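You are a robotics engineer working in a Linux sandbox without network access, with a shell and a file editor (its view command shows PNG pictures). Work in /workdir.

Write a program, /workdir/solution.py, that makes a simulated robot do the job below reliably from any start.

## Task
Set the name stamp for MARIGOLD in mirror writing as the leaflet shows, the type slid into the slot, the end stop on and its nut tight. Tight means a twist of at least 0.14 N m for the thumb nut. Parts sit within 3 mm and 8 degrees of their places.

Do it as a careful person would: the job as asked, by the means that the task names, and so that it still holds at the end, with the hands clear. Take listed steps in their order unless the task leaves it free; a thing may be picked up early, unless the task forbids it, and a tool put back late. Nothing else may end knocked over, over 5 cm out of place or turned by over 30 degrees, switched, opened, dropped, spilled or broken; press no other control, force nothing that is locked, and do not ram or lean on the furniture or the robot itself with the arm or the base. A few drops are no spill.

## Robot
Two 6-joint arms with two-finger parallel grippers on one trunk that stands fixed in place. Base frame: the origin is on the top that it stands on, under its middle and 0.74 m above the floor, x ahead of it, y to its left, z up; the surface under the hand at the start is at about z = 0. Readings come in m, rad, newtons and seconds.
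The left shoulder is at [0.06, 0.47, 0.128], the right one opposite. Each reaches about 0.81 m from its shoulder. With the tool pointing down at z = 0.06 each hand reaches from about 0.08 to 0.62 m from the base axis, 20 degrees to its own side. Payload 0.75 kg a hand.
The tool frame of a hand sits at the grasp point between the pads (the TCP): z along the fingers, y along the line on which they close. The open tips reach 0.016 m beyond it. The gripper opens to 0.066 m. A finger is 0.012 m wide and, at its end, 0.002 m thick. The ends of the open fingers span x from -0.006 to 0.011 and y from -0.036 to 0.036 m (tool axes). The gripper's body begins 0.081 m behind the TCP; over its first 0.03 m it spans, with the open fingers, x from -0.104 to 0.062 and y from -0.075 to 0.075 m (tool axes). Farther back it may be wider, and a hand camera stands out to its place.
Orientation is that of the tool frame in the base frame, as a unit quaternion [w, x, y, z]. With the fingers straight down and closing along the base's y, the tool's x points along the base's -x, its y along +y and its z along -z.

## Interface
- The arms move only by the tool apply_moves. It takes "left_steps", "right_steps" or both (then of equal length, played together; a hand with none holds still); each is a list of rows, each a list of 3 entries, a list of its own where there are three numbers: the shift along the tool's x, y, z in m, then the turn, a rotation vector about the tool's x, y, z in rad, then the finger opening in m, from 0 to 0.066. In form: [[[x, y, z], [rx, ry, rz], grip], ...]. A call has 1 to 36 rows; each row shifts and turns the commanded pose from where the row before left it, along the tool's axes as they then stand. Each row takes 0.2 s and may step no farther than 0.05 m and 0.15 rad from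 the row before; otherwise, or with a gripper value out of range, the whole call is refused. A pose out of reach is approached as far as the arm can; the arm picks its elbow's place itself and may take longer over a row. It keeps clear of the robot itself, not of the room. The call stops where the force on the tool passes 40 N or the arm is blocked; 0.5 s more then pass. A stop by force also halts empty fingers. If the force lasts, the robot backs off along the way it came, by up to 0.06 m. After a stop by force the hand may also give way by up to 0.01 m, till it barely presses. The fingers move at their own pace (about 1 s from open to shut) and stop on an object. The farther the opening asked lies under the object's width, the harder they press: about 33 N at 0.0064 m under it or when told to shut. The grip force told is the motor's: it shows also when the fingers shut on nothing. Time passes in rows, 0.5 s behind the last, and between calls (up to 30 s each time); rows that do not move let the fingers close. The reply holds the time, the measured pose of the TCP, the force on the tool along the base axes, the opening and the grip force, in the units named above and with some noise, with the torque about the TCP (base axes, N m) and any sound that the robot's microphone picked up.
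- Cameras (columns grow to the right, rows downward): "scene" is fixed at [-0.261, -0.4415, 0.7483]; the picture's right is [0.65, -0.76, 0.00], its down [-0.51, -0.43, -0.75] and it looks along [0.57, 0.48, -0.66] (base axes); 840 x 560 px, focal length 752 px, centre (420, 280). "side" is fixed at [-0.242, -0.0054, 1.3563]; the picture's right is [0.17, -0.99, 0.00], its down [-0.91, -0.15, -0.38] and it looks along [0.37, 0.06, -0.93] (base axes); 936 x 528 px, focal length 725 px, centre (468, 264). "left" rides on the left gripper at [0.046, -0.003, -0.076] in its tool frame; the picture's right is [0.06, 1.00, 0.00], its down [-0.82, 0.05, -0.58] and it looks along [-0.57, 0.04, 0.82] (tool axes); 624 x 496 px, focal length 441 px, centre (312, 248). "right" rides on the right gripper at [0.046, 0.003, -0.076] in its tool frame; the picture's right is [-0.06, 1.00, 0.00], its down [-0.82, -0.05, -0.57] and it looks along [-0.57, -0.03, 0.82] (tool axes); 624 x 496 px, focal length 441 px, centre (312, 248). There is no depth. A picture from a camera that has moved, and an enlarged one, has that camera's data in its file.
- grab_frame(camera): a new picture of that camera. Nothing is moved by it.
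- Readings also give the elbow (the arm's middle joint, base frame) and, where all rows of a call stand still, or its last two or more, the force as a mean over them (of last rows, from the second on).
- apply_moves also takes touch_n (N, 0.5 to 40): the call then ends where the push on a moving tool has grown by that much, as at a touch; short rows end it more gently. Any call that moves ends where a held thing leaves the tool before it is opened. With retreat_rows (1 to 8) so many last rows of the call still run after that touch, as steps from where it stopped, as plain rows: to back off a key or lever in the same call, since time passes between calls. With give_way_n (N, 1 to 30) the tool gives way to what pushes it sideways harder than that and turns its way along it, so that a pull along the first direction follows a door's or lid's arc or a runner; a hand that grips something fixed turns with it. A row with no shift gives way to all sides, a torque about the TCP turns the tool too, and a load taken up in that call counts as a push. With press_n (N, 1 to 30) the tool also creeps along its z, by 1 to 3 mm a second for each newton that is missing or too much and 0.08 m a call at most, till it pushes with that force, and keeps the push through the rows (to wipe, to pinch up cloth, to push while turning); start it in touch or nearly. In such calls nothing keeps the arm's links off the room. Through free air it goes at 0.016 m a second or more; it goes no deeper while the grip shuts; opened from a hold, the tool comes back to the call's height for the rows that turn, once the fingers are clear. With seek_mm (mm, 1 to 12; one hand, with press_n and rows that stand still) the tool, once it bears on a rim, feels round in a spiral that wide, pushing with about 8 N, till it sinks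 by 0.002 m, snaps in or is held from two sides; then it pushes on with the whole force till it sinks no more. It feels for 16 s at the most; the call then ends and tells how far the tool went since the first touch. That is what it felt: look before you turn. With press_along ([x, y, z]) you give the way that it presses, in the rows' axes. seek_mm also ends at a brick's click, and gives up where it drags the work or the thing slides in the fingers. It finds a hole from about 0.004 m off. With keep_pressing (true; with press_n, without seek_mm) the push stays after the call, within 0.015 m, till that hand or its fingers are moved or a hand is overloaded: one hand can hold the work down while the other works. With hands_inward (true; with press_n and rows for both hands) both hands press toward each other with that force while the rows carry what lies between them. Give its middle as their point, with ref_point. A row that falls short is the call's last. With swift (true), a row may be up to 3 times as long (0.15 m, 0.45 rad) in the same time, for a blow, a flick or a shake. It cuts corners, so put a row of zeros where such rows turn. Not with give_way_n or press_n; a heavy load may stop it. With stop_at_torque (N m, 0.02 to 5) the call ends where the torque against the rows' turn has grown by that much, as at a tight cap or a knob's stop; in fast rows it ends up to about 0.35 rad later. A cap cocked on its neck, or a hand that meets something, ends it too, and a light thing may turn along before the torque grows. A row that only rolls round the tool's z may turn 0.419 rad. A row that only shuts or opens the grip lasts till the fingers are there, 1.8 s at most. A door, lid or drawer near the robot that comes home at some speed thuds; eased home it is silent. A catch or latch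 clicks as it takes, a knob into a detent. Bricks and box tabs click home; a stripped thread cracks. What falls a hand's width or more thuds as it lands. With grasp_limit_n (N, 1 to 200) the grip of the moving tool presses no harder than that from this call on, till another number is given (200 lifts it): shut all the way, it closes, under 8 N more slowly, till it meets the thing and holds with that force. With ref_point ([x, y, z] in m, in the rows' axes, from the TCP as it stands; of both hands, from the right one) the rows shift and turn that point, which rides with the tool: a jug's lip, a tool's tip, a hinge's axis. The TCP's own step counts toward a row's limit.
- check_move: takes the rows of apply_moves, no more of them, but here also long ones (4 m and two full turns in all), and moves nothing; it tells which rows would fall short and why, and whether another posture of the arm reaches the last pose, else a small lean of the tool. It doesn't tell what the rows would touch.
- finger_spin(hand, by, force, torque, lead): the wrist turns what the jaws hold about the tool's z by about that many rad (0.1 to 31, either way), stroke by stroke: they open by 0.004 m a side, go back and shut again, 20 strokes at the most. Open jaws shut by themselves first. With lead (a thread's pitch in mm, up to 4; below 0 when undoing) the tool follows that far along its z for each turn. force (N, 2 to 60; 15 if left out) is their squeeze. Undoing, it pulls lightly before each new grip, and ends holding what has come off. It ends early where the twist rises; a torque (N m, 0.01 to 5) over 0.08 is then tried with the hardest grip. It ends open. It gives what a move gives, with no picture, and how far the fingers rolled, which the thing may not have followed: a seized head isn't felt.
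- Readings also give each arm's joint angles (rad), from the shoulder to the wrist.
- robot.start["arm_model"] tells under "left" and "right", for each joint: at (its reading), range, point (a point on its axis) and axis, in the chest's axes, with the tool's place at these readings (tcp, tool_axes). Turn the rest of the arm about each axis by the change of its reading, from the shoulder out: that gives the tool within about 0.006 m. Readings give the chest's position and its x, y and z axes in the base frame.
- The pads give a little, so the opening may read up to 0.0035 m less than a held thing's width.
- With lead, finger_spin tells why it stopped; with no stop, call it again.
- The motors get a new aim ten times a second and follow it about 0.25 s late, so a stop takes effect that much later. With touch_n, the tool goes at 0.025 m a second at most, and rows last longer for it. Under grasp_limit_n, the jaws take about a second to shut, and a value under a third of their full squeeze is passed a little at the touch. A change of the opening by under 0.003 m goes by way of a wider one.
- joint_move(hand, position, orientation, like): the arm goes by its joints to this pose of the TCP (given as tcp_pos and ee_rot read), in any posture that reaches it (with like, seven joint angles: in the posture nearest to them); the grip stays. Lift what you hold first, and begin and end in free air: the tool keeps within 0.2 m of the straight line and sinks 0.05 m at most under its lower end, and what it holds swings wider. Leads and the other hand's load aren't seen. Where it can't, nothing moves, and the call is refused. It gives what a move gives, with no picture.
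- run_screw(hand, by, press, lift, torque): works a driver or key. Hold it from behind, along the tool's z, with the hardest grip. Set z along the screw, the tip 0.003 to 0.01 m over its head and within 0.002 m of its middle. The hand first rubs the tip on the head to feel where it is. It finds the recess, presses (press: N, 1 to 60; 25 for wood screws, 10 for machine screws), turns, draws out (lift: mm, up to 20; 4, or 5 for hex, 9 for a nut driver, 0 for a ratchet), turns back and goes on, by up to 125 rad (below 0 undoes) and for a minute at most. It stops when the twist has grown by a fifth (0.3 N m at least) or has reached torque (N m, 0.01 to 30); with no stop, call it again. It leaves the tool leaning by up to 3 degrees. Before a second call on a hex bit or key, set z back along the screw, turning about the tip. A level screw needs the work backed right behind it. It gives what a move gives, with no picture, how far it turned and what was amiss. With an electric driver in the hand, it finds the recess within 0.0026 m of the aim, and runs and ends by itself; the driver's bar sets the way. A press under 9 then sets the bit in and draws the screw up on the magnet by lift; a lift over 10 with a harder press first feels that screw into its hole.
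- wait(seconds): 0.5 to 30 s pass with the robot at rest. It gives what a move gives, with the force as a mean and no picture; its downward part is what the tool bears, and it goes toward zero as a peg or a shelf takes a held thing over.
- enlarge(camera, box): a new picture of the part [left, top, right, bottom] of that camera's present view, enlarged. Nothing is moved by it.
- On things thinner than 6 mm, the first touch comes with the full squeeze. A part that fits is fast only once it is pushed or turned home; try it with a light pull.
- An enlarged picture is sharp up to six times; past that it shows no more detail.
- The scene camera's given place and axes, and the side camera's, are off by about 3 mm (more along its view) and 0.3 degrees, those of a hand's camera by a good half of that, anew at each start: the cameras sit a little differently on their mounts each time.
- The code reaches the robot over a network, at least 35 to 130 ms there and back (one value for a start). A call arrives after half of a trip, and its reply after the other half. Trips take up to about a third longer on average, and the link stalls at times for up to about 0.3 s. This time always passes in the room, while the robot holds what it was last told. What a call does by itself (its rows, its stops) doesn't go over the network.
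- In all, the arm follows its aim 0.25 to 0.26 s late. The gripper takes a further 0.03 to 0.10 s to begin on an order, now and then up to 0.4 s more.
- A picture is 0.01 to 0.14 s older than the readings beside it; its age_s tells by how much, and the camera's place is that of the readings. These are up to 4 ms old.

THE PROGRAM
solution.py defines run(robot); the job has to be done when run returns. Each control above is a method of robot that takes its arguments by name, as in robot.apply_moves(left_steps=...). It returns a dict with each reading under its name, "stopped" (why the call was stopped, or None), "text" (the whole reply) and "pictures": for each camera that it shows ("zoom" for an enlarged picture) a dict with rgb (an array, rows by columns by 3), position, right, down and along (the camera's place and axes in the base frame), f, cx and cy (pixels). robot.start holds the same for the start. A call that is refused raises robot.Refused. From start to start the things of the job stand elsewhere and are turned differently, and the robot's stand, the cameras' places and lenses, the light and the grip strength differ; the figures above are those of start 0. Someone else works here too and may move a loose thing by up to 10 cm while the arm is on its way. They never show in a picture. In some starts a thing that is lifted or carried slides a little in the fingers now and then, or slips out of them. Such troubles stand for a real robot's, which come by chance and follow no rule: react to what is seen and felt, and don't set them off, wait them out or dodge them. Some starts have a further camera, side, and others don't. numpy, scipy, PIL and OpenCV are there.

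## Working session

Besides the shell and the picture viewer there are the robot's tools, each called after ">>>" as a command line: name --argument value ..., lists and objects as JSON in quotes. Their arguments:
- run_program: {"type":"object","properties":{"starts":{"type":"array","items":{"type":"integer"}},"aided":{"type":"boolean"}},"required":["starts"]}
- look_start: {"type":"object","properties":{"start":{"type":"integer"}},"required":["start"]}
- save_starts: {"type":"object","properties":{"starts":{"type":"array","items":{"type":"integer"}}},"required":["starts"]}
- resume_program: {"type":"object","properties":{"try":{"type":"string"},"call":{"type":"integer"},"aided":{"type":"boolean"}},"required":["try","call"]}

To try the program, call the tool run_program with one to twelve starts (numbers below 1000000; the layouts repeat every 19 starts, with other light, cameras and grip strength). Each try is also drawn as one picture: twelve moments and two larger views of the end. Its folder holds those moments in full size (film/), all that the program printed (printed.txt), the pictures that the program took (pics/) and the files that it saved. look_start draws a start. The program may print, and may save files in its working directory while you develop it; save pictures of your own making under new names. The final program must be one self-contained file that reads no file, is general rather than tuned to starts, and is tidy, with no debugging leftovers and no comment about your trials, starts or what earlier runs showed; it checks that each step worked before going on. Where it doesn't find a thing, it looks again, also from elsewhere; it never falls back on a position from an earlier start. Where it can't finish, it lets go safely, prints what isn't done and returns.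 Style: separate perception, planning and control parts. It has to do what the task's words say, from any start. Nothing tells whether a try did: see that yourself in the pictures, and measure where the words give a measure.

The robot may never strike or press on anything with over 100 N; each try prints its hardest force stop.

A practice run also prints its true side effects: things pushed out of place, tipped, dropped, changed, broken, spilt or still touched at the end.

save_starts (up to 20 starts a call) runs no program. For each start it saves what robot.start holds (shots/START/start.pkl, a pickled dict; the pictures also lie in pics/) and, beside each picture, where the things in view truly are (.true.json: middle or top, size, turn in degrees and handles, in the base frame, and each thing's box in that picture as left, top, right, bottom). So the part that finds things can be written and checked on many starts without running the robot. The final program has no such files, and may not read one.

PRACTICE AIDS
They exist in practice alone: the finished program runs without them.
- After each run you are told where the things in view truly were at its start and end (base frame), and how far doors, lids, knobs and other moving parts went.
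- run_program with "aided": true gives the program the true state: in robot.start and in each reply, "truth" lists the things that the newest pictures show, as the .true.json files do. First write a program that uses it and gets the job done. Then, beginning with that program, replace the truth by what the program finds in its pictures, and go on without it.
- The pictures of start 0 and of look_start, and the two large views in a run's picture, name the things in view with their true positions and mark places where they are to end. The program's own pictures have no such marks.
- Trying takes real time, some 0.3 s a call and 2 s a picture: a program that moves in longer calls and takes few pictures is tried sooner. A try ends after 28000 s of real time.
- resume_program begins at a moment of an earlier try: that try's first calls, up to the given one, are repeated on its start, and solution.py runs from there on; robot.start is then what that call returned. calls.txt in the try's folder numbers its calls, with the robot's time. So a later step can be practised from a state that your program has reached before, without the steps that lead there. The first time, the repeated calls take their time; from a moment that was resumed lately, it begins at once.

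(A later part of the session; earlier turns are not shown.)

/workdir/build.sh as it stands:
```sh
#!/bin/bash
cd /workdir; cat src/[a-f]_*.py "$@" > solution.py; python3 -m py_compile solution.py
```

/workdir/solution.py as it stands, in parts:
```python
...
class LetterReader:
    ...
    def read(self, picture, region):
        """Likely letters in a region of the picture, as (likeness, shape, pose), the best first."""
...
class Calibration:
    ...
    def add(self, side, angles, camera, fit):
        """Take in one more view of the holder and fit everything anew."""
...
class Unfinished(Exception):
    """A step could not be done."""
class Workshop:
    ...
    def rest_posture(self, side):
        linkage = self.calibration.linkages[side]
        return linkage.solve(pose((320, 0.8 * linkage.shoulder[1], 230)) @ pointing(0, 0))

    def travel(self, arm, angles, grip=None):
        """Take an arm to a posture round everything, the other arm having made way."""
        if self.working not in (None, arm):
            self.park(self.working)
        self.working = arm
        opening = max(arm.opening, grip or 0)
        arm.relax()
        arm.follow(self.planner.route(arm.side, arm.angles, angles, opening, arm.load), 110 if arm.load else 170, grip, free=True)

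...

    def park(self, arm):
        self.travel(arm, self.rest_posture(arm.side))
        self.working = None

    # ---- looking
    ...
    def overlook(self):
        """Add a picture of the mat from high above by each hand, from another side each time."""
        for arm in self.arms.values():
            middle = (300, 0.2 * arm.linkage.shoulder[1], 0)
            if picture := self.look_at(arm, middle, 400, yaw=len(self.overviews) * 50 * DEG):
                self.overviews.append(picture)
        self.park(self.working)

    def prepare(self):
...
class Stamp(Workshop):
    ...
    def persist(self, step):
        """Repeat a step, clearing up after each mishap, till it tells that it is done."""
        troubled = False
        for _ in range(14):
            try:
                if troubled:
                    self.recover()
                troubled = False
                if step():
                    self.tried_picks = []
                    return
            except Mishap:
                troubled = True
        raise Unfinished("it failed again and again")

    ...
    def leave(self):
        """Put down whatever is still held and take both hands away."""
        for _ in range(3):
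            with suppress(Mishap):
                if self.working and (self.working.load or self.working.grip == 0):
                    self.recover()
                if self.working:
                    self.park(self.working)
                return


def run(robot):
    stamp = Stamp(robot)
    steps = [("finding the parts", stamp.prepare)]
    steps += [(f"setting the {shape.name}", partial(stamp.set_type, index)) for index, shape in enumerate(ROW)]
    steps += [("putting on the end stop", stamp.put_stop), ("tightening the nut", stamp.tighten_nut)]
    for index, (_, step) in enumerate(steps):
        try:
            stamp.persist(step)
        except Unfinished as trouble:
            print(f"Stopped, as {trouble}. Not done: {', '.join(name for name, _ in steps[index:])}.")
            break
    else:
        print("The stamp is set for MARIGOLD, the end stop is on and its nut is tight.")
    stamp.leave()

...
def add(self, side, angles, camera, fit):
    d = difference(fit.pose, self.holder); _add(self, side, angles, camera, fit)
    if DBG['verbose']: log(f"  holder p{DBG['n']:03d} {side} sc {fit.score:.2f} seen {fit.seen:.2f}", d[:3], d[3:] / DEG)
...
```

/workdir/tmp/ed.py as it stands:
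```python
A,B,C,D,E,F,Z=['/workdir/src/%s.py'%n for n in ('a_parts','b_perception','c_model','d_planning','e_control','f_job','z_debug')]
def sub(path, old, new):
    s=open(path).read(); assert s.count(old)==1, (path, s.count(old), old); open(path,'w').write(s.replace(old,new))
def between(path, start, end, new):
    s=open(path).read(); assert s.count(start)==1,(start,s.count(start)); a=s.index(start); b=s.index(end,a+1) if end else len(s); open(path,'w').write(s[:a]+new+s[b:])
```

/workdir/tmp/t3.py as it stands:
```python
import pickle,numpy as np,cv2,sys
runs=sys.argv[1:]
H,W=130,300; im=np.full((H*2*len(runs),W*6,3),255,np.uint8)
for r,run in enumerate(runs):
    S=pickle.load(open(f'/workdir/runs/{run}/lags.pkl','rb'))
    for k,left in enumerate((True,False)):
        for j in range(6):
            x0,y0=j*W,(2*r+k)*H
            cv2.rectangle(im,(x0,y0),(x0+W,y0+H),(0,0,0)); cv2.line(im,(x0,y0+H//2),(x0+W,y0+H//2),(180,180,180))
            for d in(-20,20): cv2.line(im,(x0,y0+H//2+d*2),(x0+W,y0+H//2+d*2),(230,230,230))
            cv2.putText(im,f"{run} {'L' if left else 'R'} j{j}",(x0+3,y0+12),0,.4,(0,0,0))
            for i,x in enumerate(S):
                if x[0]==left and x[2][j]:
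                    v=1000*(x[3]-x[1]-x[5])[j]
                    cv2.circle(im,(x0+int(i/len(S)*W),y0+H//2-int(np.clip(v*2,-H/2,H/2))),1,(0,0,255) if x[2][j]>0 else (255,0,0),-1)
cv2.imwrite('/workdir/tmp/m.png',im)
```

>>> run_program --starts '[1,3]'

```text
start 1: the program ran to its end; ended at 217 s after 133 calls; force stops 0; side effects: none; picture: runs/026_start1/film.png
truly, at the start (base frame, m): blank spacer middle [0.075, 0.187, 0.011], turned 60.0 degrees; letter d type middle [0.078, 0.037, 0.013], turned 163.0 degrees; letter l type middle [0.154, 0.028, 0.013], turned 112.0 degrees; letter o type middle [0.151, -0.046, 0.013], turned 22.0 degrees; letter g type middle [0.293, 0.329, 0.013], turned 17.0 degrees; letter i type middle [0.181, -0.188, 0.013], turned 77.0 degrees; letter r type middle [0.165, 0.17, 0.013], turned -124.0 degrees; letter a type middle [0.359, 0.034, 0.013], turned 41.0 degrees; letter m type middle [0.137, 0.118, 0.013], turned -132.0 degrees; blank spacer middle [0.215, 0.032, 0.011], turned -24.0 degrees; end stop middle [0.362, -0.082, 0.01], turned -126.0 degrees; thumb nut middle [0.218, 0.302, 0.007], turned -7.0 degrees; pattern card middle [0.504, -0.5, 0.076], turned -90.0 degrees; knurled nut middle [0.38, -0.47, 0.005], turned -90.0 degrees; knurled nut middle [0.38, -0.4, 0.005], turned -90.0 degrees; collar strap middle [0.295, -0.652, 0.022], turned -90.0 degrees
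truly, at the end (base frame, m): blank spacer middle [0.075, 0.187, 0.011], turned 60.0 degrees; letter d type middle [0.078, 0.037, 0.013], turned 163.0 degrees; letter l type middle [0.154, 0.028, 0.013], turned 112.0 degrees; letter o type middle [0.151, -0.046, 0.013], turned 22.0 degrees; letter g type middle [0.293, 0.329, 0.013], turned 17.0 degrees; letter i type middle [0.181, -0.188, 0.013], turned 77.0 degrees; letter r type middle [0.165, 0.17, 0.013], turned -124.0 degrees; letter a type middle [0.359, 0.034, 0.013], turned 41.0 degrees; letter m type middle [0.137, 0.118, 0.013], turned -132.0 degrees; blank spacer middle [0.215, 0.032, 0.011], turned -24.0 degrees; end stop middle [0.362, -0.082, 0.01], turned -126.0 degrees; thumb nut middle [0.218, 0.302, 0.007], turned -7.0 degrees; letter e type middle [0.34, 0.33, 0.013], turned -87.0 degrees; leaflet middle [0.503, 0.418, 0.133], turned -84.0 degrees; knurled nut middle [0.38, -0.4, 0.005], turned -90.0 degrees; knurled nut middle [0.38, -0.47, 0.005], turned -90.0 degrees

start 3: the program ran to its end; ended at 214 s after 139 calls; force stops 0; side effects: none; picture: runs/026_start3/film.png
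truly, at the start (base frame, m): blank spacer middle [0.134, 0.039, 0.011], turned 20.0 degrees; letter d type middle [0.144, -0.228, 0.013], turned 176.0 degrees; letter l type middle [0.232, 0.146, 0.013], turned 150.0 degrees; letter o type middle [0.256, -0.166, 0.013], turned 14.0 degrees; letter g type middle [0.223, -0.048, 0.013], turned -173.0 degrees; letter i type middle [0.081, -0.101, 0.013], turned -11.0 degrees; letter r type middle [0.246, 0.03, 0.013], turned -26.0 degrees; letter a type middle [0.193, -0.114, 0.013], turned 117.0 degrees; letter m type middle [0.131, 0.124, 0.013], turned -131.0 degrees; blank spacer middle [0.393, 0.094, 0.011], turned 49.0 degrees; end stop middle [0.144, 0.306, 0.01], turned -155.0 degrees; thumb nut middle [0.292, 0.258, 0.007], turned -77.0 degrees; type holder middle [0.335, 0.02, 0.021], turned -90.0 degrees; pattern card middle [0.511, -0.137, 0.076], turned -99.0 degrees; letter n type middle [0.39, -0.24, 0.013], turned -94.0 degrees; letter e type middle [0.39, 0.28, 0.013], turned -87.0 degrees
truly, at the end (base frame, m): blank spacer middle [0.134, 0.039, 0.011], turned 20.0 degrees; letter d type middle [0.144, -0.228, 0.013], turned 176.0 degrees; letter l type middle [0.232, 0.146, 0.013], turned 150.0 degrees; letter o type middle [0.256, -0.166, 0.013], turned 14.0 degrees; letter g type middle [0.223, -0.048, 0.013], turned -173.0 degrees; letter i type middle [0.081, -0.101, 0.013], turned -11.0 degrees; letter r type middle [0.246, 0.03, 0.013], turned -26.0 degrees; letter a type middle [0.193, -0.114, 0.013], turned 117.0 degrees; letter m type middle [0.131, 0.124, 0.013], turned -131.0 degrees; blank spacer middle [0.393, 0.094, 0.011], turned 49.0 degrees; end stop middle [0.144, 0.306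, 0.01], turned -155.0 degrees; thumb nut middle [0.292, 0.258, 0.007], turned -77.0 degrees; buckle middle [0.225, -0.448, 0.016], turned -90.0 degrees; letter e type middle [0.39, 0.28, 0.013], turned -87.0 degrees; leaflet middle [0.537, 0.359, 0.133], turned -94.0 degrees; knurled nut middle [0.43, -0.45, 0.005], turned -90.0 degrees
```

```bash
cd /workdir; for r in runs/026_*; do echo == $r; grep -E "say|prepared|holder p|MISHAP|REFUSED" $r/log.txt | cut -c1-160; done
```

```text
== runs/026_start1
[4] fixed cameras say [292.  68.   0.]
[38] prepared 0 things  [ 200. -180.  -70.]
[42] hands say [272.  84.   0.] -90.0 all [276.  80.   0.]
[45]   holder p011 left sc 0.89 seen 0.69 [ 7.1 -1.5 -1. ] [0.6 3.4 0.7]
[48]   holder p012 left sc 0.88 seen 0.56 [-4.4  0.6  0.6] [-0.1  0.3  0.1]
[51]   holder p013 left sc 0.91 seen 0.33 [-5.2 -3.2 -0.4] [ 0.8 -0.2  0.2]
[54]   holder p014 left sc 0.88 seen 0.69 [-0.6  0.2 -0.3] [0.3 0.2 0. ]
[57]   holder p015 left sc 0.88 seen 0.89 [ 0.2 -1.7  1.5] [-0.3  0.1  0. ]
[60]   holder p016 left sc 0.82 seen 0.81 [1.1 1.7 0.2] [0.2 0.1 0.1]
[63]   holder p017 left sc 0.83 seen 0.44 [ 0.5  0.3 -0.6] [-0.1 -0.1 -0.1]
[66]   holder p018 left sc 0.83 seen 0.62 [ 0.4 -0.1  0.1] [ 0.1 -0.   0. ]
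[72]   holder p020 left sc 0.92 seen 0.36 [-2.  -0.6  1.1] [-0.6 -0.4 -0.1]
[75]   holder p021 left sc 0.87 seen 0.41 [-0.9 -0.9  1.5] [-0.8  0.9  0.1]
[81]   holder p023 left sc 0.84 seen 0.49 [ 3.  -0.7 -1.3] [-0.2 -1.5 -0.2]
[87]   holder p025 left sc 0.82 seen 0.89 [0.1 0.9 0.5] [-0.2  0.5  0.1]
[92]   holder p026 right sc 0.95 seen 0.52 [-14.7 -20.6  -8. ] [-2.7  2.2  0.6]
[95]   holder p027 right sc 0.94 seen 0.55 [ 5.5 -4.8  0.4] [ 0.1 -0.2 -0.1]
[98]   holder p028 right sc 0.90 seen 0.55 [-0.6 11.2 -1.4] [ 0.  -0.1  0.3]
[101]   holder p029 right sc 0.92 seen 0.43 [ 1.5  1.1 -0.7] [-0.2 -0.3 -0.1]
[104]   holder p030 right sc 0.95 seen 0.96 [-2.8 -1.1 -1.1] [ 0.1 -0.2 -0. ]
[107]   holder p031 right sc 0.97 seen 0.36 [0.6 0.1 2. ] [ 0.2 -0.6  0.1]
[110]   holder p032 right sc 0.95 seen 0.81 [1.4 0.2 1.5] [ 0.5 -0.5 -0.1]
[113]   holder p033 right sc 0.96 seen 0.75 [ 1.1 -0.4 -0.7] [ 0.4 -0.8  0.1]
[119]   holder p035 right sc 0.95 seen 0.10 [ 2.9 -0.4  1.1] [-0.2 -0.6  0.2]
[122]   holder p036 right sc 0.94 seen 0.11 [-0.5 -1.7 -0.4] [ 0.3 -0.3  0.5]
[128]   holder p038 right sc 0.94 seen 0.72 [ 0.8 -0.4 -0.8] [-0.3 -0.3  0.3]
[131] prepared 14 things A D E G I L M N O R blank blank end stop thumb nut [295.8  71.6 -89.8]
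== runs/026_start3
[4] fixed cameras say [328.  20.   0.]
[38] prepared 0 things  [ 200. -180.  -70.]
[42] hands say [316.  24.   0.] -90.0 all [320.  20.   0.]
[45]   holder p011 left sc 0.92 seen 0.68 [21.1  4.9 -5.9] [1.6 0.1 0.4]
[48]   holder p012 left sc 0.96 seen 0.61 [3.8 4.9 2. ] [0.3 0.7 0.3]
[51]   holder p013 left sc 0.95 seen 0.34 [ 0.  -1.6 -1.7] [ 1.   0.7 -0.1]
[54]   holder p014 left sc 0.92 seen 0.69 [-2.7  0.  -0.4] [ 0.3  0.1 -0.1]
[57]   holder p015 left sc 0.93 seen 0.95 [ 0.2 -0.4  0.2] [-0.1 -0.2 -0.1]
[60]   holder p016 left sc 0.86 seen 0.81 [1.2 0.1 0.4] [-0.1 -0.1  0.2]
[63]   holder p017 left sc 0.86 seen 0.45 [ 0.4 -0.6  0.4] [-0.1 -0.3 -0.1]
[66]   holder p018 left sc 0.93 seen 0.64 [-0.2 -0.6  0.8] [-0.1 -0.2 -0. ]
[72]   holder p020 left sc 0.97 seen 0.16 [-0.5 -0.1  1.6] [-0.5 -0.4 -0. ]
[75]   holder p021 left sc 0.94 seen 0.23 [ 0.6 -1.   3.5] [-0.7  0.2  0. ]
[81]   holder p023 left sc 0.95 seen 0.31 [-0.5  1.2 -0.2] [ 0.  -0.5 -0.1]
[87]   holder p025 left sc 0.85 seen 0.81 [-0.3 -0.4  0.2] [-0.1  0.4 -0. ]
[90]   holder p026 left sc 0.95 seen 0.40 [ 0.1  0.6 -0.4] [-0.  -0.7 -0. ]
[93]   holder p027 left sc 0.93 seen 0.49 [ 0.4 -0.1 -0.2] [-0.   0.1  0.1]
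[96]   holder p028 left sc 0.97 seen 0.11 [-0.2 -0.6  0.1] [-0.4 -0.3  0.1]
[101]   holder p029 right sc 0.95 seen 0.58 [-11.7  -0.3   1.1] [0.9 3.  2.1]
[104]   holder p030 right sc 0.95 seen 0.56 [ 0.1 -1.6 -0.2] [-0.1  0.6  0. ]
[107]   holder p031 right sc 0.95 seen 0.60 [-1.2 -1.7 -1.7] [-0.1  0.6  0.1]
[110]   holder p032 right sc 0.94 seen 0.45 [ 0.4 -1.1 -0.9] [-0.3 -0.   0. ]
[113]   holder p033 right sc 0.94 seen 0.94 [-0.9  0.1  0.1] [ 0.1  0.  -0.1]
[116]   holder p034 right sc 0.97 seen 0.34 [-0.4  0.4  1. ] [ 0.2 -0.1  0. ]
[119]   holder p035 right sc 0.95 seen 0.81 [ 0.6 -0.5  0. ] [ 0.1 -0.  -0.1]
[122]   holder p036 right sc 0.96 seen 0.54 [ 0.2 -0.2  0.6] [ 0.3 -0.1 -0. ]
[128]   holder p038 right sc 0.95 seen 0.28 [0.1 0.2 2.5] [ 0.3 -0.3  0.1]
[131]   holder p039 right sc 0.95 seen 0.41 [ 1.3 -0.3  1.4] [ 0.4 -0.1 -0.1]
[134]   holder p040 right sc 0.96 seen 0.12 [ 0.5 -0.9 -0.2] [-0.2 -0.1 -0.2]
[137] prepared 14 things A D E G I L M N O R blank blank end stop thumb nut [341.1  18.6 -90.1]
```

```bash
cd /workdir/tmp; cat > e9.py <<'EOF'
from ed import *
sub(F, '''        if self.working not in (None, arm):
            self.park(self.working)
''', '''        if self.working is not arm:
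            self.park()
''')
sub(F, '''    def park(self, arm):
        self.travel(arm, self.rest_posture(arm.side))
        self.working = None
''', '''    def park(self):
        """Take the arm that is at work, if one is, back to its rest."""
        if self.working:
            self.travel(self.working, self.rest_posture(self.working.side))
        self.working = None
''')
sub(F, '''                self.overviews.append(picture)
        self.park(self.working)
''', '''                self.overviews.append(picture)
        self.park()
''')
sub(F, '''                if self.working:
                    self.park(self.working)
                return
''', '''                self.park()
                return
''')
sub(F, '''        except Unfinished as trouble:
            print(f"Stopped, as {trouble}. Not done:''', '''        except Exception as trouble:
            print(f"Stopped: {trouble}. Not done:''')
sub(F, 'raise Unfinished("it failed again and again")', 'raise Unfinished("the step failed again and again")')
EOF
python3 e9.py; cd ..; ./build.sh; python3 -m pyflakes solution.py 2>&1 | head; python3 - <<'EOF'
import re,ast,collections
s=open('/workdir/solution.py').read()
t=ast.parse(s)
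names=collections.Counter(re.findall(r'[A-Za-z_][A-Za-z_0-9]*',s))
defs=set()
for n in ast.walk(t):
    if isinstance(n,(ast.FunctionDef,ast.ClassDef)): defs.add(n.name)
    elif isinstance(n,ast.Name) and isinstance(n.ctx,ast.Store): defs.add(n.id)
    elif isinstance(n,ast.Attribute) and isinstance(n.ctx,ast.Store): defs.add(n.attr)
    elif isinstance(n,ast.alias): defs.add(n.asname or n.name)
print('once:',[d for d in defs if names[d]<2])
# unused locals / args
for f in ast.walk(t):
    if isinstance(f,ast.FunctionDef):
        st={n.id for n in ast.walk(f) if isinstance(n,ast.Name) and isinstance(n.ctx,ast.Store)}|{a.arg for a in f.args.args}
        ld={n.id for n in ast.walk(f) if isinstance(n,ast.Name) and isinstance(n.ctx,ast.Load)}
        u=st-ld-{'_','self'}
        if u: print(f.name,u)
L=s.split('\n'); print(len(L), collections.Counter(len(l)//10*10 for l in L if len(l)>120))
for i,l in enumerate(L):
    if l.startswith(('def ','class ','# ====')) and i>2 and not (L[i-1]=='' and L[i-2]=='') and not L[i-1].startswith('#'): print('blank',i+1,l[:40])
    if l.strip().startswith('#') and '====' not in l: print(i+1,l.strip()[:150])
EOF
```

```text
python3.13: No module named pyflakes
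once: []
2031 Counter({120: 47, 130: 24, 140: 2})
blank 18 # ======================================
19 # Geometry and shapes
144 # A piece of type stands on its origin; x runs along the slot and y toward the top of its letter.
146 # The mat hides so much of what stands on it.
148 # Width of each piece and the outline of its mirrored letter.
172 # The holder lies on its origin; x runs along the slot toward the open end.
174 # The end stop lies on its origin; x runs from its block to its hole.
240 # From the closed end on, as the leaflet shows it: the name runs backward between two blanks.
245 # Perception
847 # The arm model and its calibration
999 # Planning
1127 # ---- what it costs to take a thing with a grasp, and to set it at a goal with it
blank 1240 # ======================================
1241 # Control
blank 1491 # ======================================
1492 # The job
blank 1495 class Unfinished(Exception):
1514 # ---- getting about
1538 # ---- looking
1666 # ---- taking and setting down
1767 # Readings of the twist (N m), which also hold the wrist's own friction: one that shows the nut to be tight,
1768 # one that does so where a weak grip reaches it three times, and one that shows the nut to bear on the end stop.
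1847 # ---- the type
1898 # ---- the end stop and its nut
```

```bash
cd /workdir; for f in src/e_control.py src/f_job.py; do sed -i '1i\\' $f; done; ./build.sh; sed -n '1236,1246p;1488,1499p' solution.py; cp solution.py tmp/final_candidate_1.py; ./build.sh src/z_debug.py
```

```text
            if cost < (best.cost if best else np.inf):
                best = pick._replace(cost=cost)
        return best


# ======================================================================================
# Control
# ======================================================================================

JOINT_READINGS = [0, 1, 3, 4, 5, 6]

        self.load = None
        self.relax()
        self.set_grip(self.opening + RELEASE)


# ======================================================================================
# The job
# ======================================================================================

class Unfinished(Exception):
    """A step could not be done."""
```

>>> run_program --starts '[119,120,121,122,123,124,125,126,127,128]'

```text
start 119: the program ran to its end; ended at 949 s after 620 calls; force stops 0; side effects: none; picture: runs/027_start119/film.png
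truly, at the start (base frame, m): blank spacer middle [0.213, 0.167, 0.011], turned -74.0 degrees; letter d type middle [0.231, -0.105, 0.013], turned 171.0 degrees; letter l type middle [0.394, 0.187, 0.013], turned 156.0 degrees; letter o type middle [0.219, 0.122, 0.013], turned 138.0 degrees; letter g type middle [0.27, 0.389, 0.013], turned 34.0 degrees; letter i type middle [0.415, 0.113, 0.013], turned 141.0 degrees; letter r type middle [0.059, 0.25, 0.013], turned -135.0 degrees; letter a type middle [0.157, 0.096, 0.013], turned 143.0 degrees; letter m type middle [0.202, 0.054, 0.013], turned -171.0 degrees; blank spacer middle [0.346, -0.149, 0.011], turned -174.0 degrees; end stop middle [0.141, -0.192, 0.01], turned 0.0 degrees; thumb nut middle [0.217, 0.334, 0.007], turned -42.0 degrees; type holder middle [0.335, 0.12, 0.021], turned -90.0 degrees; letter n type middle [0.39, -0.14, 0.013], turned -94.0 degrees; pattern card middle [0.516, -0.028, 0.076], turned -91.0 degrees; letter e type middle [0.39, 0.38, 0.013], turned -87.0 degrees
truly, at the end (base frame, m): blank spacer middle [0.335, 0.224, 0.031], turned 90.0 degrees; letter d type middle [0.334, 0.21, 0.033], turned -90.0 degrees; letter l type middle [0.334, 0.194, 0.033], turned -90.0 degrees; letter o type middle [0.334, 0.178, 0.033], turned -90.0 degrees; letter g type middle [0.334, 0.16, 0.033], turned -90.0 degrees; letter i type middle [0.334, 0.145, 0.033], turned -90.0 degrees; letter r type middle [0.334, 0.132, 0.033], turned -90.0 degrees; letter a type middle [0.334, 0.115, 0.033], turned -90.0 degrees; letter m type middle [0.334, 0.095, 0.033], turned -90.0 degrees; blank spacer middle [0.335, 0.079, 0.031], turned 90.0 degrees; end stop middle [0.335, 0.038, 0.029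], turned -90.0 degrees; thumb nut middle [0.335, 0.017, 0.032], turned 41.0 degrees; letter e type middle [0.39, 0.38, 0.013], turned -87.0 degrees; lead ring middle [0.225, -0.412, 0.016], turned -90.0 degrees; buckle middle [0.225, -0.348, 0.016], turned -90.0 degrees; cover tab middle [0.253, -0.49, 0.016], turned -90.0 degrees
The stamp is set for MARIGOLD, the end stop is on and its nut is tight.

start 120: the program ran to its end; ended at 963 s after 602 calls; force stops 1, the hardest at 40 N; side effects: none; picture: runs/027_start120/film.png
truly, at the start (base frame, m): blank spacer middle [0.405, 0.356, 0.011], turned 45.0 degrees; letter d type middle [0.431, -0.145, 0.013], turned -113.0 degrees; letter l type middle [0.232, 0.201, 0.013], turned 153.0 degrees; letter o type middle [0.251, -0.118, 0.013], turned 88.0 degrees; letter g type middle [0.168, -0.067, 0.013], turned -35.0 degrees; letter i type middle [0.171, 0.051, 0.013], turned 33.0 degrees; letter r type middle [0.263, 0.285, 0.013], turned -74.0 degrees; letter a type middle [0.287, -0.256, 0.013], turned -55.0 degrees; letter m type middle [0.228, 0.039, 0.013], turned 12.0 degrees; blank spacer middle [0.432, -0.076, 0.011], turned 96.0 degrees; end stop middle [0.21, 0.118, 0.01], turned -108.0 degrees; thumb nut middle [0.274, 0.223, 0.007], turned -48.0 degrees; type holder middle [0.335, 0.02, 0.021], turned -90.0 degrees; letter n type middle [0.39, -0.24, 0.013], turned -94.0 degrees; pattern card middle [0.573, -0.151, 0.076], turned -96.0 degrees; letter e type middle [0.39, 0.28, 0.013], turned -87.0 degrees
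truly, at the end (base frame, m): blank spacer middle [0.335, 0.124, 0.031], turned 90.0 degrees; letter d type middle [0.335, 0.109, 0.033], turned -90.0 degrees; letter l type middle [0.335, 0.094, 0.033], turned -90.0 degrees; letter o type middle [0.335, 0.077, 0.033], turned 90.0 degrees; letter g type middle [0.335, 0.059, 0.033], turned -90.0 degrees; letter i type middle [0.335, 0.045, 0.033], turned -90.0 degrees; letter r type middle [0.335, 0.031, 0.033], turned -90.0 degrees; letter a type middle [0.335, 0.014, 0.033], turned -90.0 degrees; letter m type middle [0.335, -0.005, 0.033], turned -90.0 degrees; blank spacer middle [0.335, -0.022, 0.031], turned 90.0 degrees; end stop middle [0.335, -0.064, 0.03], turned -91.0 degrees; thumb nut middle [0.335, -0.083, 0.032], turned 157.0 degrees; buckle middle [0.225, -0.448, 0.016], turned -90.0 degrees; letter e type middle [0.39, 0.28, 0.013], turned -87.0 degrees; letter n type middle [0.39, -0.24, 0.013], turned -94.0 degrees; lead ring middle [0.225, -0.512, 0.016], turned -90.0 degrees
The stamp is set for MARIGOLD, the end stop is on and its nut is tight.

start 121: the program ran to its end; ended at 1010 s after 614 calls; force stops 1, the hardest at 42 N; side effects: none; picture: runs/027_start121/film.png
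truly, at the start (base frame, m): blank spacer middle [0.201, 0.205, 0.011], turned -160.0 degrees; letter d type middle [0.381, -0.024, 0.013], turned -140.0 degrees; letter l type middle [0.141, 0.087, 0.013], turned -77.0 degrees; letter o type middle [0.203, -0.075, 0.013], turned 150.0 degrees; letter g type middle [0.376, 0.055, 0.013], turned -154.0 degrees; letter i type middle [0.084, 0.113, 0.013], turned -69.0 degrees; letter r type middle [0.196, 0.039, 0.013], turned 16.0 degrees; letter a type middle [0.239, -0.251, 0.013], turned -58.0 degrees; letter m type middle [0.143, 0.022, 0.013], turned -104.0 degrees; blank spacer middle [0.381, -0.142, 0.011], turned 156.0 degrees; end stop middle [0.151, -0.187, 0.01], turned 16.0 degrees; thumb nut middle [0.369, -0.1, 0.007], turned -68.0 degrees; leaflet middle [0.498, 0.304, 0.133], turned -92.0 degrees; pattern card middle [0.484, -0.13, 0.076], turned -90.0 degrees; letter e type middle [0.34, 0.28, 0.013], turned -87.0 degrees; type holder middle [0.285, 0.02, 0.021], turned -90.0 degrees
truly, at the end (base frame, m): blank spacer middle [0.285, 0.124, 0.031], turned -90.0 degrees; letter d type middle [0.285, 0.109, 0.033], turned -90.0 degrees; letter l type middle [0.285, 0.094, 0.033], turned -90.0 degrees; letter o type middle [0.285, 0.077, 0.033], turned -90.0 degrees; letter g type middle [0.285, 0.059, 0.033], turned -90.0 degrees; letter i type middle [0.285, 0.045, 0.033], turned -90.0 degrees; letter r type middle [0.285, 0.031, 0.033], turned -90.0 degrees; letter a type middle [0.285, 0.014, 0.033], turned -90.0 degrees; letter m type middle [0.285, -0.005, 0.033], turned -90.0 degrees; blank spacer middle [0.285, -0.022, 0.031], turned -90.0 degrees; end stop middle [0.285, -0.063,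 0.029], turned -90.0 degrees; thumb nut middle [0.285, -0.083, 0.032], turned 7.0 degrees; leaflet middle [0.498, 0.304, 0.133], turned -92.0 degrees; letter e type middle [0.34, 0.28, 0.013], turned -87.0 degrees; knurled nut middle [0.38, -0.45, 0.005], turned -90.0 degrees; letter n type middle [0.34, -0.24, 0.013], turned -94.0 degrees
The stamp is set for MARIGOLD, the end stop is on and its nut is tight.

start 122: the program ran to its end; ended at 950 s after 571 calls; force stops 0; side effects: none; picture: runs/027_start122/film.png
truly, at the start (base frame, m): blank spacer middle [0.291, 0.194, 0.011], turned -150.0 degrees; letter d type middle [0.419, 0.031, 0.013], turned -144.0 degrees; letter l type middle [0.233, 0.095, 0.013], turned 77.0 degrees; letter o type middle [0.237, 0.044, 0.013], turned -166.0 degrees; letter g type middle [0.285, 0.328, 0.013], turned 88.0 degrees; letter i type middle [0.419, -0.088, 0.013], turned -17.0 degrees; letter r type middle [0.106, 0.045, 0.013], turned 147.0 degrees; letter a type middle [0.168, 0.044, 0.013], turned 178.0 degrees; letter m type middle [0.217, 0.326, 0.013], turned 101.0 degrees; blank spacer middle [0.238, -0.153, 0.011], turned 173.0 degrees; end stop middle [0.202, -0.026, 0.01], turned 82.0 degrees; thumb nut middle [0.247, 0.187, 0.007], turned -63.0 degrees; type holder middle [0.335, 0.02, 0.021], turned -90.0 degrees; pattern card middle [0.519, -0.149, 0.076], turned -91.0 degrees; letter n type middle [0.39, -0.24, 0.013], turned -94.0 degrees; letter e type middle [0.39, 0.28, 0.013], turned -87.0 degrees
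truly, at the end (base frame, m): blank spacer middle [0.335, 0.124, 0.031], turned -90.0 degrees; letter d type middle [0.335, 0.109, 0.033], turned -90.0 degrees; letter l type middle [0.335, 0.094, 0.033], turned -90.0 degrees; letter o type middle [0.335, 0.077, 0.033], turned -90.0 degrees; letter g type middle [0.335, 0.059, 0.033], turned -90.0 degrees; letter i type middle [0.335, 0.045, 0.033], turned 90.0 degrees; letter r type middle [0.335, 0.031, 0.033], turned -90.0 degrees; letter a type middle [0.335, 0.014, 0.033], turned -90.0 degrees; letter m type middle [0.335, -0.005, 0.033], turned -90.0 degrees; blank spacer middle [0.335, -0.022, 0.031], turned -90.0 degrees; end stop middle [0.335, -0.063, 0.03], turned -90.0 degrees; thumb nut middle [0.335, -0.083, 0.032], turned 136.0 degrees; buckle middle [0.225, -0.448, 0.016], turned -90.0 degrees; letter e type middle [0.39, 0.28, 0.013], turned -87.0 degrees; knurled nut middle [0.43, -0.45, 0.005], turned -90.0 degrees; letter n type middle [0.39, -0.24, 0.013], turned -94.0 degrees
The stamp is set for MARIGOLD, the end stop is on and its nut is tight.

start 123: the program ran to its end; ended at 947 s after 577 calls; force stops 2, the hardest at 42 N; side effects: none; picture: runs/027_start123/film.png
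truly, at the start (base frame, m): blank spacer middle [0.273, 0.021, 0.011], turned 95.0 degrees; letter d type middle [0.213, -0.026, 0.013], turned 82.0 degrees; letter l type middle [0.162, -0.055, 0.013], turned 179.0 degrees; letter o type middle [0.111, -0.03, 0.013], turned 8.0 degrees; letter g type middle [0.171, 0.274, 0.013], turned 111.0 degrees; letter i type middle [0.447, -0.317, 0.013], turned -154.0 degrees; letter r type middle [0.361, 0.381, 0.013], turned -47.0 degrees; letter a type middle [0.334, -0.214, 0.013], turned -161.0 degrees; letter m type middle [0.328, 0.238, 0.013], turned -66.0 degrees; blank spacer middle [0.228, 0.175, 0.011], turned -173.0 degrees; end stop middle [0.404, 0.216, 0.01], turned 57.0 degrees; thumb nut middle [0.44, -0.083, 0.007], turned 107.0 degrees; type holder middle [0.335, 0.02, 0.021], turned -90.0 degrees; letter n type middle [0.39, -0.24, 0.013], turned -94.0 degrees; letter e type middle [0.39, 0.28, 0.013], turned -87.0 degrees; pattern card middle [0.568, -0.136, 0.076], turned -80.0 degrees
truly, at the end (base frame, m): blank spacer middle [0.335, -0.022, 0.031], turned -90.0 degrees; letter d type middle [0.335, 0.109, 0.033], turned -90.0 degrees; letter l type middle [0.335, 0.094, 0.033], turned -90.0 degrees; letter o type middle [0.335, 0.077, 0.033], turned -90.0 degrees; letter g type middle [0.335, 0.059, 0.033], turned -90.0 degrees; letter i type middle [0.335, 0.045, 0.033], turned 90.0 degrees; letter r type middle [0.335, 0.031, 0.033], turned -90.0 degrees; letter a type middle [0.335, 0.014, 0.033], turned -90.0 degrees; letter m type middle [0.335, -0.005, 0.033], turned -90.0 degrees; blank spacer middle [0.335, 0.124, 0.031], turned -90.0 degrees; end stop middle [0.335, -0.063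, 0.03], turned -90.0 degrees; thumb nut middle [0.335, -0.083, 0.032], turned -112.0 degrees; buckle middle [0.225, -0.448, 0.016], turned -90.0 degrees; letter e type middle [0.39, 0.28, 0.013], turned -87.0 degrees; knurled nut middle [0.43, -0.45, 0.005], turned -90.0 degrees; letter n type middle [0.39, -0.24, 0.013], turned -94.0 degrees
The stamp is set for MARIGOLD, the end stop is on and its nut is tight.

start 124: the program ran to its end; ended at 861 s after 529 calls; force stops 0; side effects: none; picture: runs/027_start124/film.png
truly, at the start (base frame, m): blank spacer middle [0.195, -0.031, 0.011], turned 48.0 degrees; letter d type middle [0.267, 0.147, 0.013], turned -37.0 degrees; letter l type middle [0.235, 0.298, 0.013], turned 158.0 degrees; letter o type middle [0.168, -0.221, 0.013], turned 127.0 degrees; letter g type middle [0.217, 0.16, 0.013], turned 72.0 degrees; letter i type middle [0.267, -0.125, 0.013], turned -72.0 degrees; letter r type middle [0.314, 0.241, 0.013], turned -166.0 degrees; letter a type middle [0.367, -0.187, 0.013], turned -102.0 degrees; letter m type middle [0.191, 0.285, 0.013], turned -107.0 degrees; blank spacer middle [0.158, -0.08, 0.011], turned 101.0 degrees; end stop middle [0.134, -0.331, 0.01], turned -121.0 degrees; thumb nut middle [0.41, -0.085, 0.007], turned 122.0 degrees; letter n type middle [0.39, -0.24, 0.013], turned -94.0 degrees; type holder middle [0.335, 0.02, 0.021], turned -90.0 degrees; pattern card middle [0.552, -0.148, 0.076], turned -86.0 degrees; letter e type middle [0.39, 0.28, 0.013], turned -87.0 degrees
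truly, at the end (base frame, m): blank spacer middle [0.335, -0.022, 0.031], turned -90.0 degrees; letter d type middle [0.334, 0.109, 0.033], turned -90.0 degrees; letter l type middle [0.334, 0.094, 0.033], turned -90.0 degrees; letter o type middle [0.335, 0.077, 0.033], turned -90.0 degrees; letter g type middle [0.334, 0.059, 0.033], turned -90.0 degrees; letter i type middle [0.335, 0.045, 0.033], turned 90.0 degrees; letter r type middle [0.334, 0.031, 0.033], turned -90.0 degrees; letter a type middle [0.335, 0.014, 0.033], turned -90.0 degrees; letter m type middle [0.334, -0.005, 0.033], turned -90.0 degrees; blank spacer middle [0.334, 0.124, 0.031], turned 90.0 degrees; end stop middle [0.335, -0.063, 0.03], turned -90.0 degrees; thumb nut middle [0.335, -0.083, 0.032], turned -177.0 degrees; buckle middle [0.225, -0.448, 0.016], turned -90.0 degrees; letter e type middle [0.39, 0.28, 0.013], turned -87.0 degrees; knurled nut middle [0.43, -0.45, 0.005], turned -90.0 degrees; leaflet middle [0.543, 0.358, 0.133], turned -82.0 degrees
The stamp is set for MARIGOLD, the end stop is on and its nut is tight.

start 125: the program ran to its end; ended at 1014 s after 656 calls; force stops 0; side effects: none; picture: runs/027_start125/film.png
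truly, at the start (base frame, m): blank spacer middle [0.157, 0.174, 0.011], turned 128.0 degrees; letter d type middle [0.154, 0.014, 0.013], turned 92.0 degrees; letter l type middle [0.081, 0.167, 0.013], turned 106.0 degrees; letter o type middle [0.091, -0.036, 0.013], turned -54.0 degrees; letter g type middle [0.154, 0.057, 0.013], turned 73.0 degrees; letter i type middle [0.352, -0.111, 0.013], turned -132.0 degrees; letter r type middle [0.227, 0.318, 0.013], turned -61.0 degrees; letter a type middle [0.21, -0.202, 0.013], turned 93.0 degrees; letter m type middle [0.208, 0.263, 0.013], turned -168.0 degrees; blank spacer middle [0.165, -0.078, 0.011], turned 113.0 degrees; end stop middle [0.369, 0.032, 0.01], turned -69.0 degrees; thumb nut middle [0.213, 0.092, 0.007], turned -160.0 degrees; pattern card middle [0.504, -0.5, 0.076], turned -90.0 degrees; knurled nut middle [0.38, -0.47, 0.005], turned -90.0 degrees; knurled nut middle [0.38, -0.4, 0.005], turned -90.0 degrees; leaflet middle [0.497, 0.41, 0.133], turned -88.0 degrees
truly, at the end (base frame, m): blank spacer middle [0.284, 0.174, 0.031], turned -90.0 degrees; letter d type middle [0.285, 0.16, 0.033], turned -90.0 degrees; letter l type middle [0.285, 0.144, 0.033], turned -90.0 degrees; letter o type middle [0.285, 0.128, 0.033], turned -90.0 degrees; letter g type middle [0.284, 0.11, 0.033], turned -90.0 degrees; letter i type middle [0.284, 0.095, 0.033], turned -90.0 degrees; letter r type middle [0.284, 0.082, 0.033], turned -90.0 degrees; letter a type middle [0.285, 0.065, 0.033], turned -90.0 degrees; letter m type middle [0.285, 0.045, 0.033], turned -90.0 degrees; blank spacer middle [0.285, 0.029, 0.031], turned 90.0 degrees; end stop middle [0.284, -0.013, 0.029], turned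 -91.0 degrees; thumb nut middle [0.285, -0.033, 0.032], turned -166.0 degrees; letter e type middle [0.34, 0.33, 0.013], turned -87.0 degrees; leaflet middle [0.497, 0.41, 0.133], turned -88.0 degrees; knurled nut middle [0.38, -0.4, 0.005], turned -90.0 degrees; knurled nut middle [0.38, -0.47, 0.005], turned -90.0 degrees
The stamp is set for MARIGOLD, the end stop is on and its nut is tight.

start 126: the program ran to its end; ended at 1162 s after 664 calls; force stops 1, the hardest at 40 N; side effects: none; picture: runs/027_start126/film.png
truly, at the start (base frame, m): blank spacer middle [0.294, 0.233, 0.011], turned 86.0 degrees; letter d type middle [0.253, -0.067, 0.013], turned 127.0 degrees; letter l type middle [0.14, 0.199, 0.013], turned -35.0 degrees; letter o type middle [0.252, 0.084, 0.013], turned 58.0 degrees; letter g type middle [0.216, 0.181, 0.013], turned -130.0 degrees; letter i type middle [0.274, -0.119, 0.013], turned 84.0 degrees; letter r type middle [0.416, -0.07, 0.013], turned -164.0 degrees; letter a type middle [0.303, -0.184, 0.013], turned -18.0 degrees; letter m type middle [0.238, 0.013, 0.013], turned -125.0 degrees; blank spacer middle [0.119, -0.14, 0.011], turned -116.0 degrees; end stop middle [0.353, 0.144, 0.01], turned 169.0 degrees; thumb nut middle [0.228, -0.143, 0.007], turned -19.0 degrees; type holder middle [0.335, -0.03, 0.021], turned -90.0 degrees; letter e type middle [0.39, 0.23, 0.013], turned -87.0 degrees; pattern card middle [0.516, -0.173, 0.076], turned -91.0 degrees; letter n type middle [0.39, -0.29, 0.013], turned -94.0 degrees
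truly, at the end (base frame, m): blank spacer middle [0.335, -0.072, 0.031], turned 90.0 degrees; letter d type middle [0.336, 0.059, 0.033], turned -90.0 degrees; letter l type middle [0.336, 0.044, 0.033], turned -90.0 degrees; letter o type middle [0.336, 0.027, 0.033], turned 90.0 degrees; letter g type middle [0.335, 0.009, 0.033], turned -90.0 degrees; letter i type middle [0.335, -0.005, 0.033], turned -90.0 degrees; letter r type middle [0.335, -0.019, 0.033], turned -90.0 degrees; letter a type middle [0.335, -0.036, 0.033], turned -90.0 degrees; letter m type middle [0.335, -0.055, 0.033], turned -90.0 degrees; blank spacer middle [0.335, 0.074, 0.031], turned 90.0 degrees; end stop middle [0.334, -0.113, 0.029], turned -91.0 degrees; thumb nut middle [0.335, -0.133, 0.032], turned 176.0 degrees; letter n type middle [0.39, -0.29, 0.013], turned -94.0 degrees; buckle middle [0.225, -0.498, 0.016], turned -90.0 degrees; letter e type middle [0.39, 0.23, 0.013], turned -87.0 degrees; knurled nut middle [0.43, -0.5, 0.005], turned -90.0 degrees
The stamp is set for MARIGOLD, the end stop is on and its nut is tight.

start 127: the program ran to its end; ended at 827 s after 515 calls; force stops 0; side effects: none; picture: runs/027_start127/film.png
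truly, at the start (base frame, m): blank spacer middle [0.207, 0.119, 0.011], turned -106.0 degrees; letter d type middle [0.128, 0.003, 0.013], turned 133.0 degrees; letter l type middle [0.349, 0.436, 0.013], turned -72.0 degrees; letter o type middle [0.236, -0.153, 0.013], turned -130.0 degrees; letter g type middle [0.347, 0.338, 0.013], turned 44.0 degrees; letter i type middle [0.312, -0.084, 0.013], turned 129.0 degrees; letter r type middle [0.017, 0.222, 0.013], turned 113.0 degrees; letter a type middle [0.096, -0.047, 0.013], turned -22.0 degrees; letter m type middle [0.424, 0.193, 0.013], turned -88.0 degrees; blank spacer middle [0.34, -0.187, 0.011], turned -152.0 degrees; end stop middle [0.224, 0.355, 0.01], turned 21.0 degrees; thumb nut middle [0.162, 0.121, 0.007], turned 83.0 degrees; type holder middle [0.335, 0.12, 0.021], turned -90.0 degrees; letter n type middle [0.39, -0.14, 0.013], turned -94.0 degrees; letter e type middle [0.39, 0.38, 0.013], turned -87.0 degrees; pattern card middle [0.56, -0.043, 0.076], turned -73.0 degrees
truly, at the end (base frame, m): blank spacer middle [0.335, 0.224, 0.031], turned 90.0 degrees; letter d type middle [0.335, 0.21, 0.033], turned -90.0 degrees; letter l type middle [0.335, 0.194, 0.033], turned -90.0 degrees; letter o type middle [0.335, 0.178, 0.033], turned -90.0 degrees; letter g type middle [0.335, 0.16, 0.033], turned -90.0 degrees; letter i type middle [0.335, 0.145, 0.033], turned -90.0 degrees; letter r type middle [0.335, 0.132, 0.033], turned -90.0 degrees; letter a type middle [0.335, 0.115, 0.033], turned -90.0 degrees; letter m type middle [0.335, 0.095, 0.033], turned -90.0 degrees; blank spacer middle [0.335, 0.079, 0.031], turned -90.0 degrees; end stop middle [0.335, 0.037, 0.029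], turned -90.0 degrees; thumb nut middle [0.335, 0.017, 0.032], turned 165.0 degrees; buckle middle [0.225, -0.348, 0.016], turned -90.0 degrees; lead ring middle [0.225, -0.412, 0.016], turned -90.0 degrees; cover tab middle [0.253, -0.49, 0.016], turned -90.0 degrees; parts rest middle [0.225, -0.43, 0.007], turned -90.0 degrees
The stamp is set for MARIGOLD, the end stop is on and its nut is tight.

start 128: the program ran to its end; ended at 808 s after 497 calls; force stops 0; side effects: none; picture: runs/027_start128/film.png
truly, at the start (base frame, m): blank spacer middle [0.266, -0.002, 0.011], turned 22.0 degrees; letter d type middle [0.203, -0.075, 0.013], turned -57.0 degrees; letter l type middle [0.314, 0.362, 0.013], turned 92.0 degrees; letter o type middle [0.223, 0.217, 0.013], turned -26.0 degrees; letter g type middle [0.417, 0.068, 0.013], turned 87.0 degrees; letter i type middle [0.139, -0.124, 0.013], turned 93.0 degrees; letter r type middle [0.081, 0.325, 0.013], turned -59.0 degrees; letter a type middle [0.207, 0.044, 0.013], turned -34.0 degrees; letter m type middle [0.198, -0.02, 0.013], turned -36.0 degrees; blank spacer middle [0.327, -0.14, 0.011], turned -94.0 degrees; end stop middle [0.309, -0.216, 0.01], turned -174.0 degrees; thumb nut middle [0.36, -0.063, 0.007], turned -129.0 degrees; knurled nut middle [0.43, -0.42, 0.005], turned -90.0 degrees; pattern card middle [0.554, -0.45, 0.076], turned -90.0 degrees; collar strap middle [0.345, -0.602, 0.022], turned -90.0 degrees; knurled nut middle [0.43, -0.35, 0.005], turned -90.0 degrees
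truly, at the end (base frame, m): blank spacer middle [0.335, 0.224, 0.031], turned -90.0 degrees; letter d type middle [0.335, 0.209, 0.033], turned -90.0 degrees; letter l type middle [0.335, 0.194, 0.033], turned -90.0 degrees; letter o type middle [0.335, 0.177, 0.033], turned 90.0 degrees; letter g type middle [0.335, 0.159, 0.033], turned -90.0 degrees; letter i type middle [0.335, 0.145, 0.033], turned -90.0 degrees; letter r type middle [0.335, 0.131, 0.033], turned -91.0 degrees; letter a type middle [0.335, 0.114, 0.033], turned -91.0 degrees; letter m type middle [0.335, 0.095, 0.033], turned -91.0 degrees; blank spacer middle [0.335, 0.078, 0.031], turned 90.0 degrees; end stop middle [0.335, 0.037, 0.03], turned -90.0 degrees; thumb nut middle [0.335, 0.017, 0.032], turned 17.0 degrees; letter e type middle [0.39, 0.38, 0.013], turned -87.0 degrees; buckle middle [0.225, -0.348, 0.016], turned -90.0 degrees; lead ring middle [0.225, -0.412, 0.016], turned -90.0 degrees; parts rest middle [0.225, -0.43, 0.007], turned -90.0 degrees
The stamp is set for MARIGOLD, the end stop is on and its nut is tight.
```

```bash
cd /workdir; for r in runs/027_*; do echo "== $r"; grep -E "FAILED|STOPPED|LOOK FOR|SHORT|REFUSED|FALLEN|MISHAP in [a-z_]* the" $r/log.txt | grep -v "torque grew" | cut -c1-130 | head -14;  echo "   twist: $(grep -E 'roll 0.04' $r/log.txt | head -60 | awk '{printf "%s ", $5}') | grip $(grep -E 'roll 0.04' $r/log.txt | head -1 | awk '{print $NF}')"; done; python3 tmp/t3.py runs/027_start119 runs/027_start126 2>&1 | tail -3
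```

```text
== runs/027_start119
[142] STOPPED apply_moves stopped in row 8 (left hand): the held thing left the tool; the commanded pose is now the measured one
[146]   LOOK FOR letter D [ 226.4 -105.5   55.9] 130
[186]   take FAILED
[440] STOPPED apply_moves stopped in row 5 (right hand): the force on the tool changed by as much as was asked; the commanded pose
   twist: 0.08 0.07 0.05 0.06 0.08 0.20 0.20 0.20 0.23 0.21 0.19 0.12 0.08 0.06 0.14 0.12 0.12 0.10 0.04 0.13 0.14 0.17 0.22 0.23 0.22 0.18 0.17 0.17 0.01 0.02 0.07 0.15 0.07 0.04 0.06 0.11 0.12 0.17 0.19 0.11 0.18 0.09 0.12 0.15 0.12 0.16 0.04 0.10 0.05 0.01 0.06 0.10 0.14 0.21 0.22 0.19 0.18 0.15 0.12 0.10  | grip 23.8
== runs/027_start120
[101]   take FAILED
[101]   LOOK FOR blank [410.7 357.2  10.5] 130
[195] STOPPED apply_moves stopped in row 6 (right hand): the force on the tool passed its limit at 40 N (the readings are from aft
   twist: 0.12 0.11 0.16 0.15 0.14 0.20 0.20 0.22 0.25 0.27  | grip 33.0
== runs/027_start121
[154] STOPPED apply_moves stopped in row 6 (right hand): the force on the tool passed its limit at 42 N (the readings are from aft
[298] STOPPED apply_moves stopped in row 16 (right hand): the force on the tool changed by as much as was asked; the commanded pos
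[398] STOPPED apply_moves stopped in row 15 (right hand): the force on the tool changed by as much as was asked; the commanded pos
[491]   take FAILED
[491]   LOOK FOR thumb nut [ 366.5 -102.3    6.3] 130
   twist: 0.23 0.19 0.18 0.07 0.02 0.08 0.02 0.12 0.11 0.21 0.21 0.26 0.23  | grip 30.3
== runs/027_start122
   twist: 0.06 0.17 0.11 0.19 0.22 0.21 0.22 0.26  | grip 32.8
== runs/027_start123
[161] STOPPED apply_moves stopped in row 6 (right hand): the force on the tool passed its limit at 42 N (the readings are from aft
[212] STOPPED apply_moves stopped in row 6 (right hand): the force on the tool passed its limit at 40 N (the readings are from aft
   twist: 0.16 0.10 0.13 0.12 0.07 0.04 0.06 0.09 0.22 0.22 0.28  | grip 19.9
== runs/027_start124
[375] STOPPED apply_moves stopped in row 9 (left hand): the force on the tool changed by as much as was asked; the commanded pose 
   twist: 0.25 0.26  | grip 32.5
== runs/027_start125
[256] STOPPED apply_moves stopped in row 15 (left hand): the force on the tool changed by as much as was asked; the commanded pose
[481]   take FAILED
[481]   LOOK FOR thumb nut [216.6  94.1   6.3] 130
   twist: 0.12 0.16 0.14 0.18 0.18 0.15 0.17 0.10 0.03 0.09 0.07 0.10 0.14 0.17 0.16 0.04 0.08 0.12 0.25 0.17 0.18 0.19 0.15 0.13 0.13 0.10 0.07 0.05 0.01 0.05 0.04 0.03 0.12 0.15 0.18 0.19 0.15 0.23 0.20 0.11 0.08 0.08 0.08 0.12 0.17 0.02 0.06 0.08 0.14 0.12 0.16 0.15 0.24 0.16 0.20 0.04 0.09 0.08 0.14 0.13  | grip 23.0
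== runs/027_start126
[122] STOPPED apply_moves stopped in row 6 (right hand): the force on the tool passed its limit at 40 N (the readings are from aft
[295] STOPPED apply_moves stopped in row 16 (right hand): the force on the tool changed by as much as was asked; the commanded pos
[476]   take FAILED
[476]   LOOK FOR blank [291.7 230.9  10.5] 130
   twist: 0.14 0.15 0.14 0.12 0.09 0.08 0.11 0.15 0.20 0.21 0.23 0.22 0.27  | grip 24.7
== runs/027_start127
[208] STOPPED apply_moves stopped in row 13 (right hand): the force on the tool changed by as much as was asked; the commanded pos
   twist: 0.13 -0.00 0.10 0.16 0.17 0.25 0.28  | grip 31.2
== runs/027_start128
   twist: 0.08 0.13 0.19 0.22 0.20 0.20 0.20 0.26 0.25  | grip 32.8
    S=pickle.load(open(f'/workdir/runs/{run}/lags.pkl','rb'))
                  ~~~~^^^^^^^^^^^^^^^^^^^^^^^^^^^^^^^^^^^^^^
FileNotFoundError: [Errno 2] No such file or directory: '/workdir/runs/runs/027_start119/lags.pkl'
```

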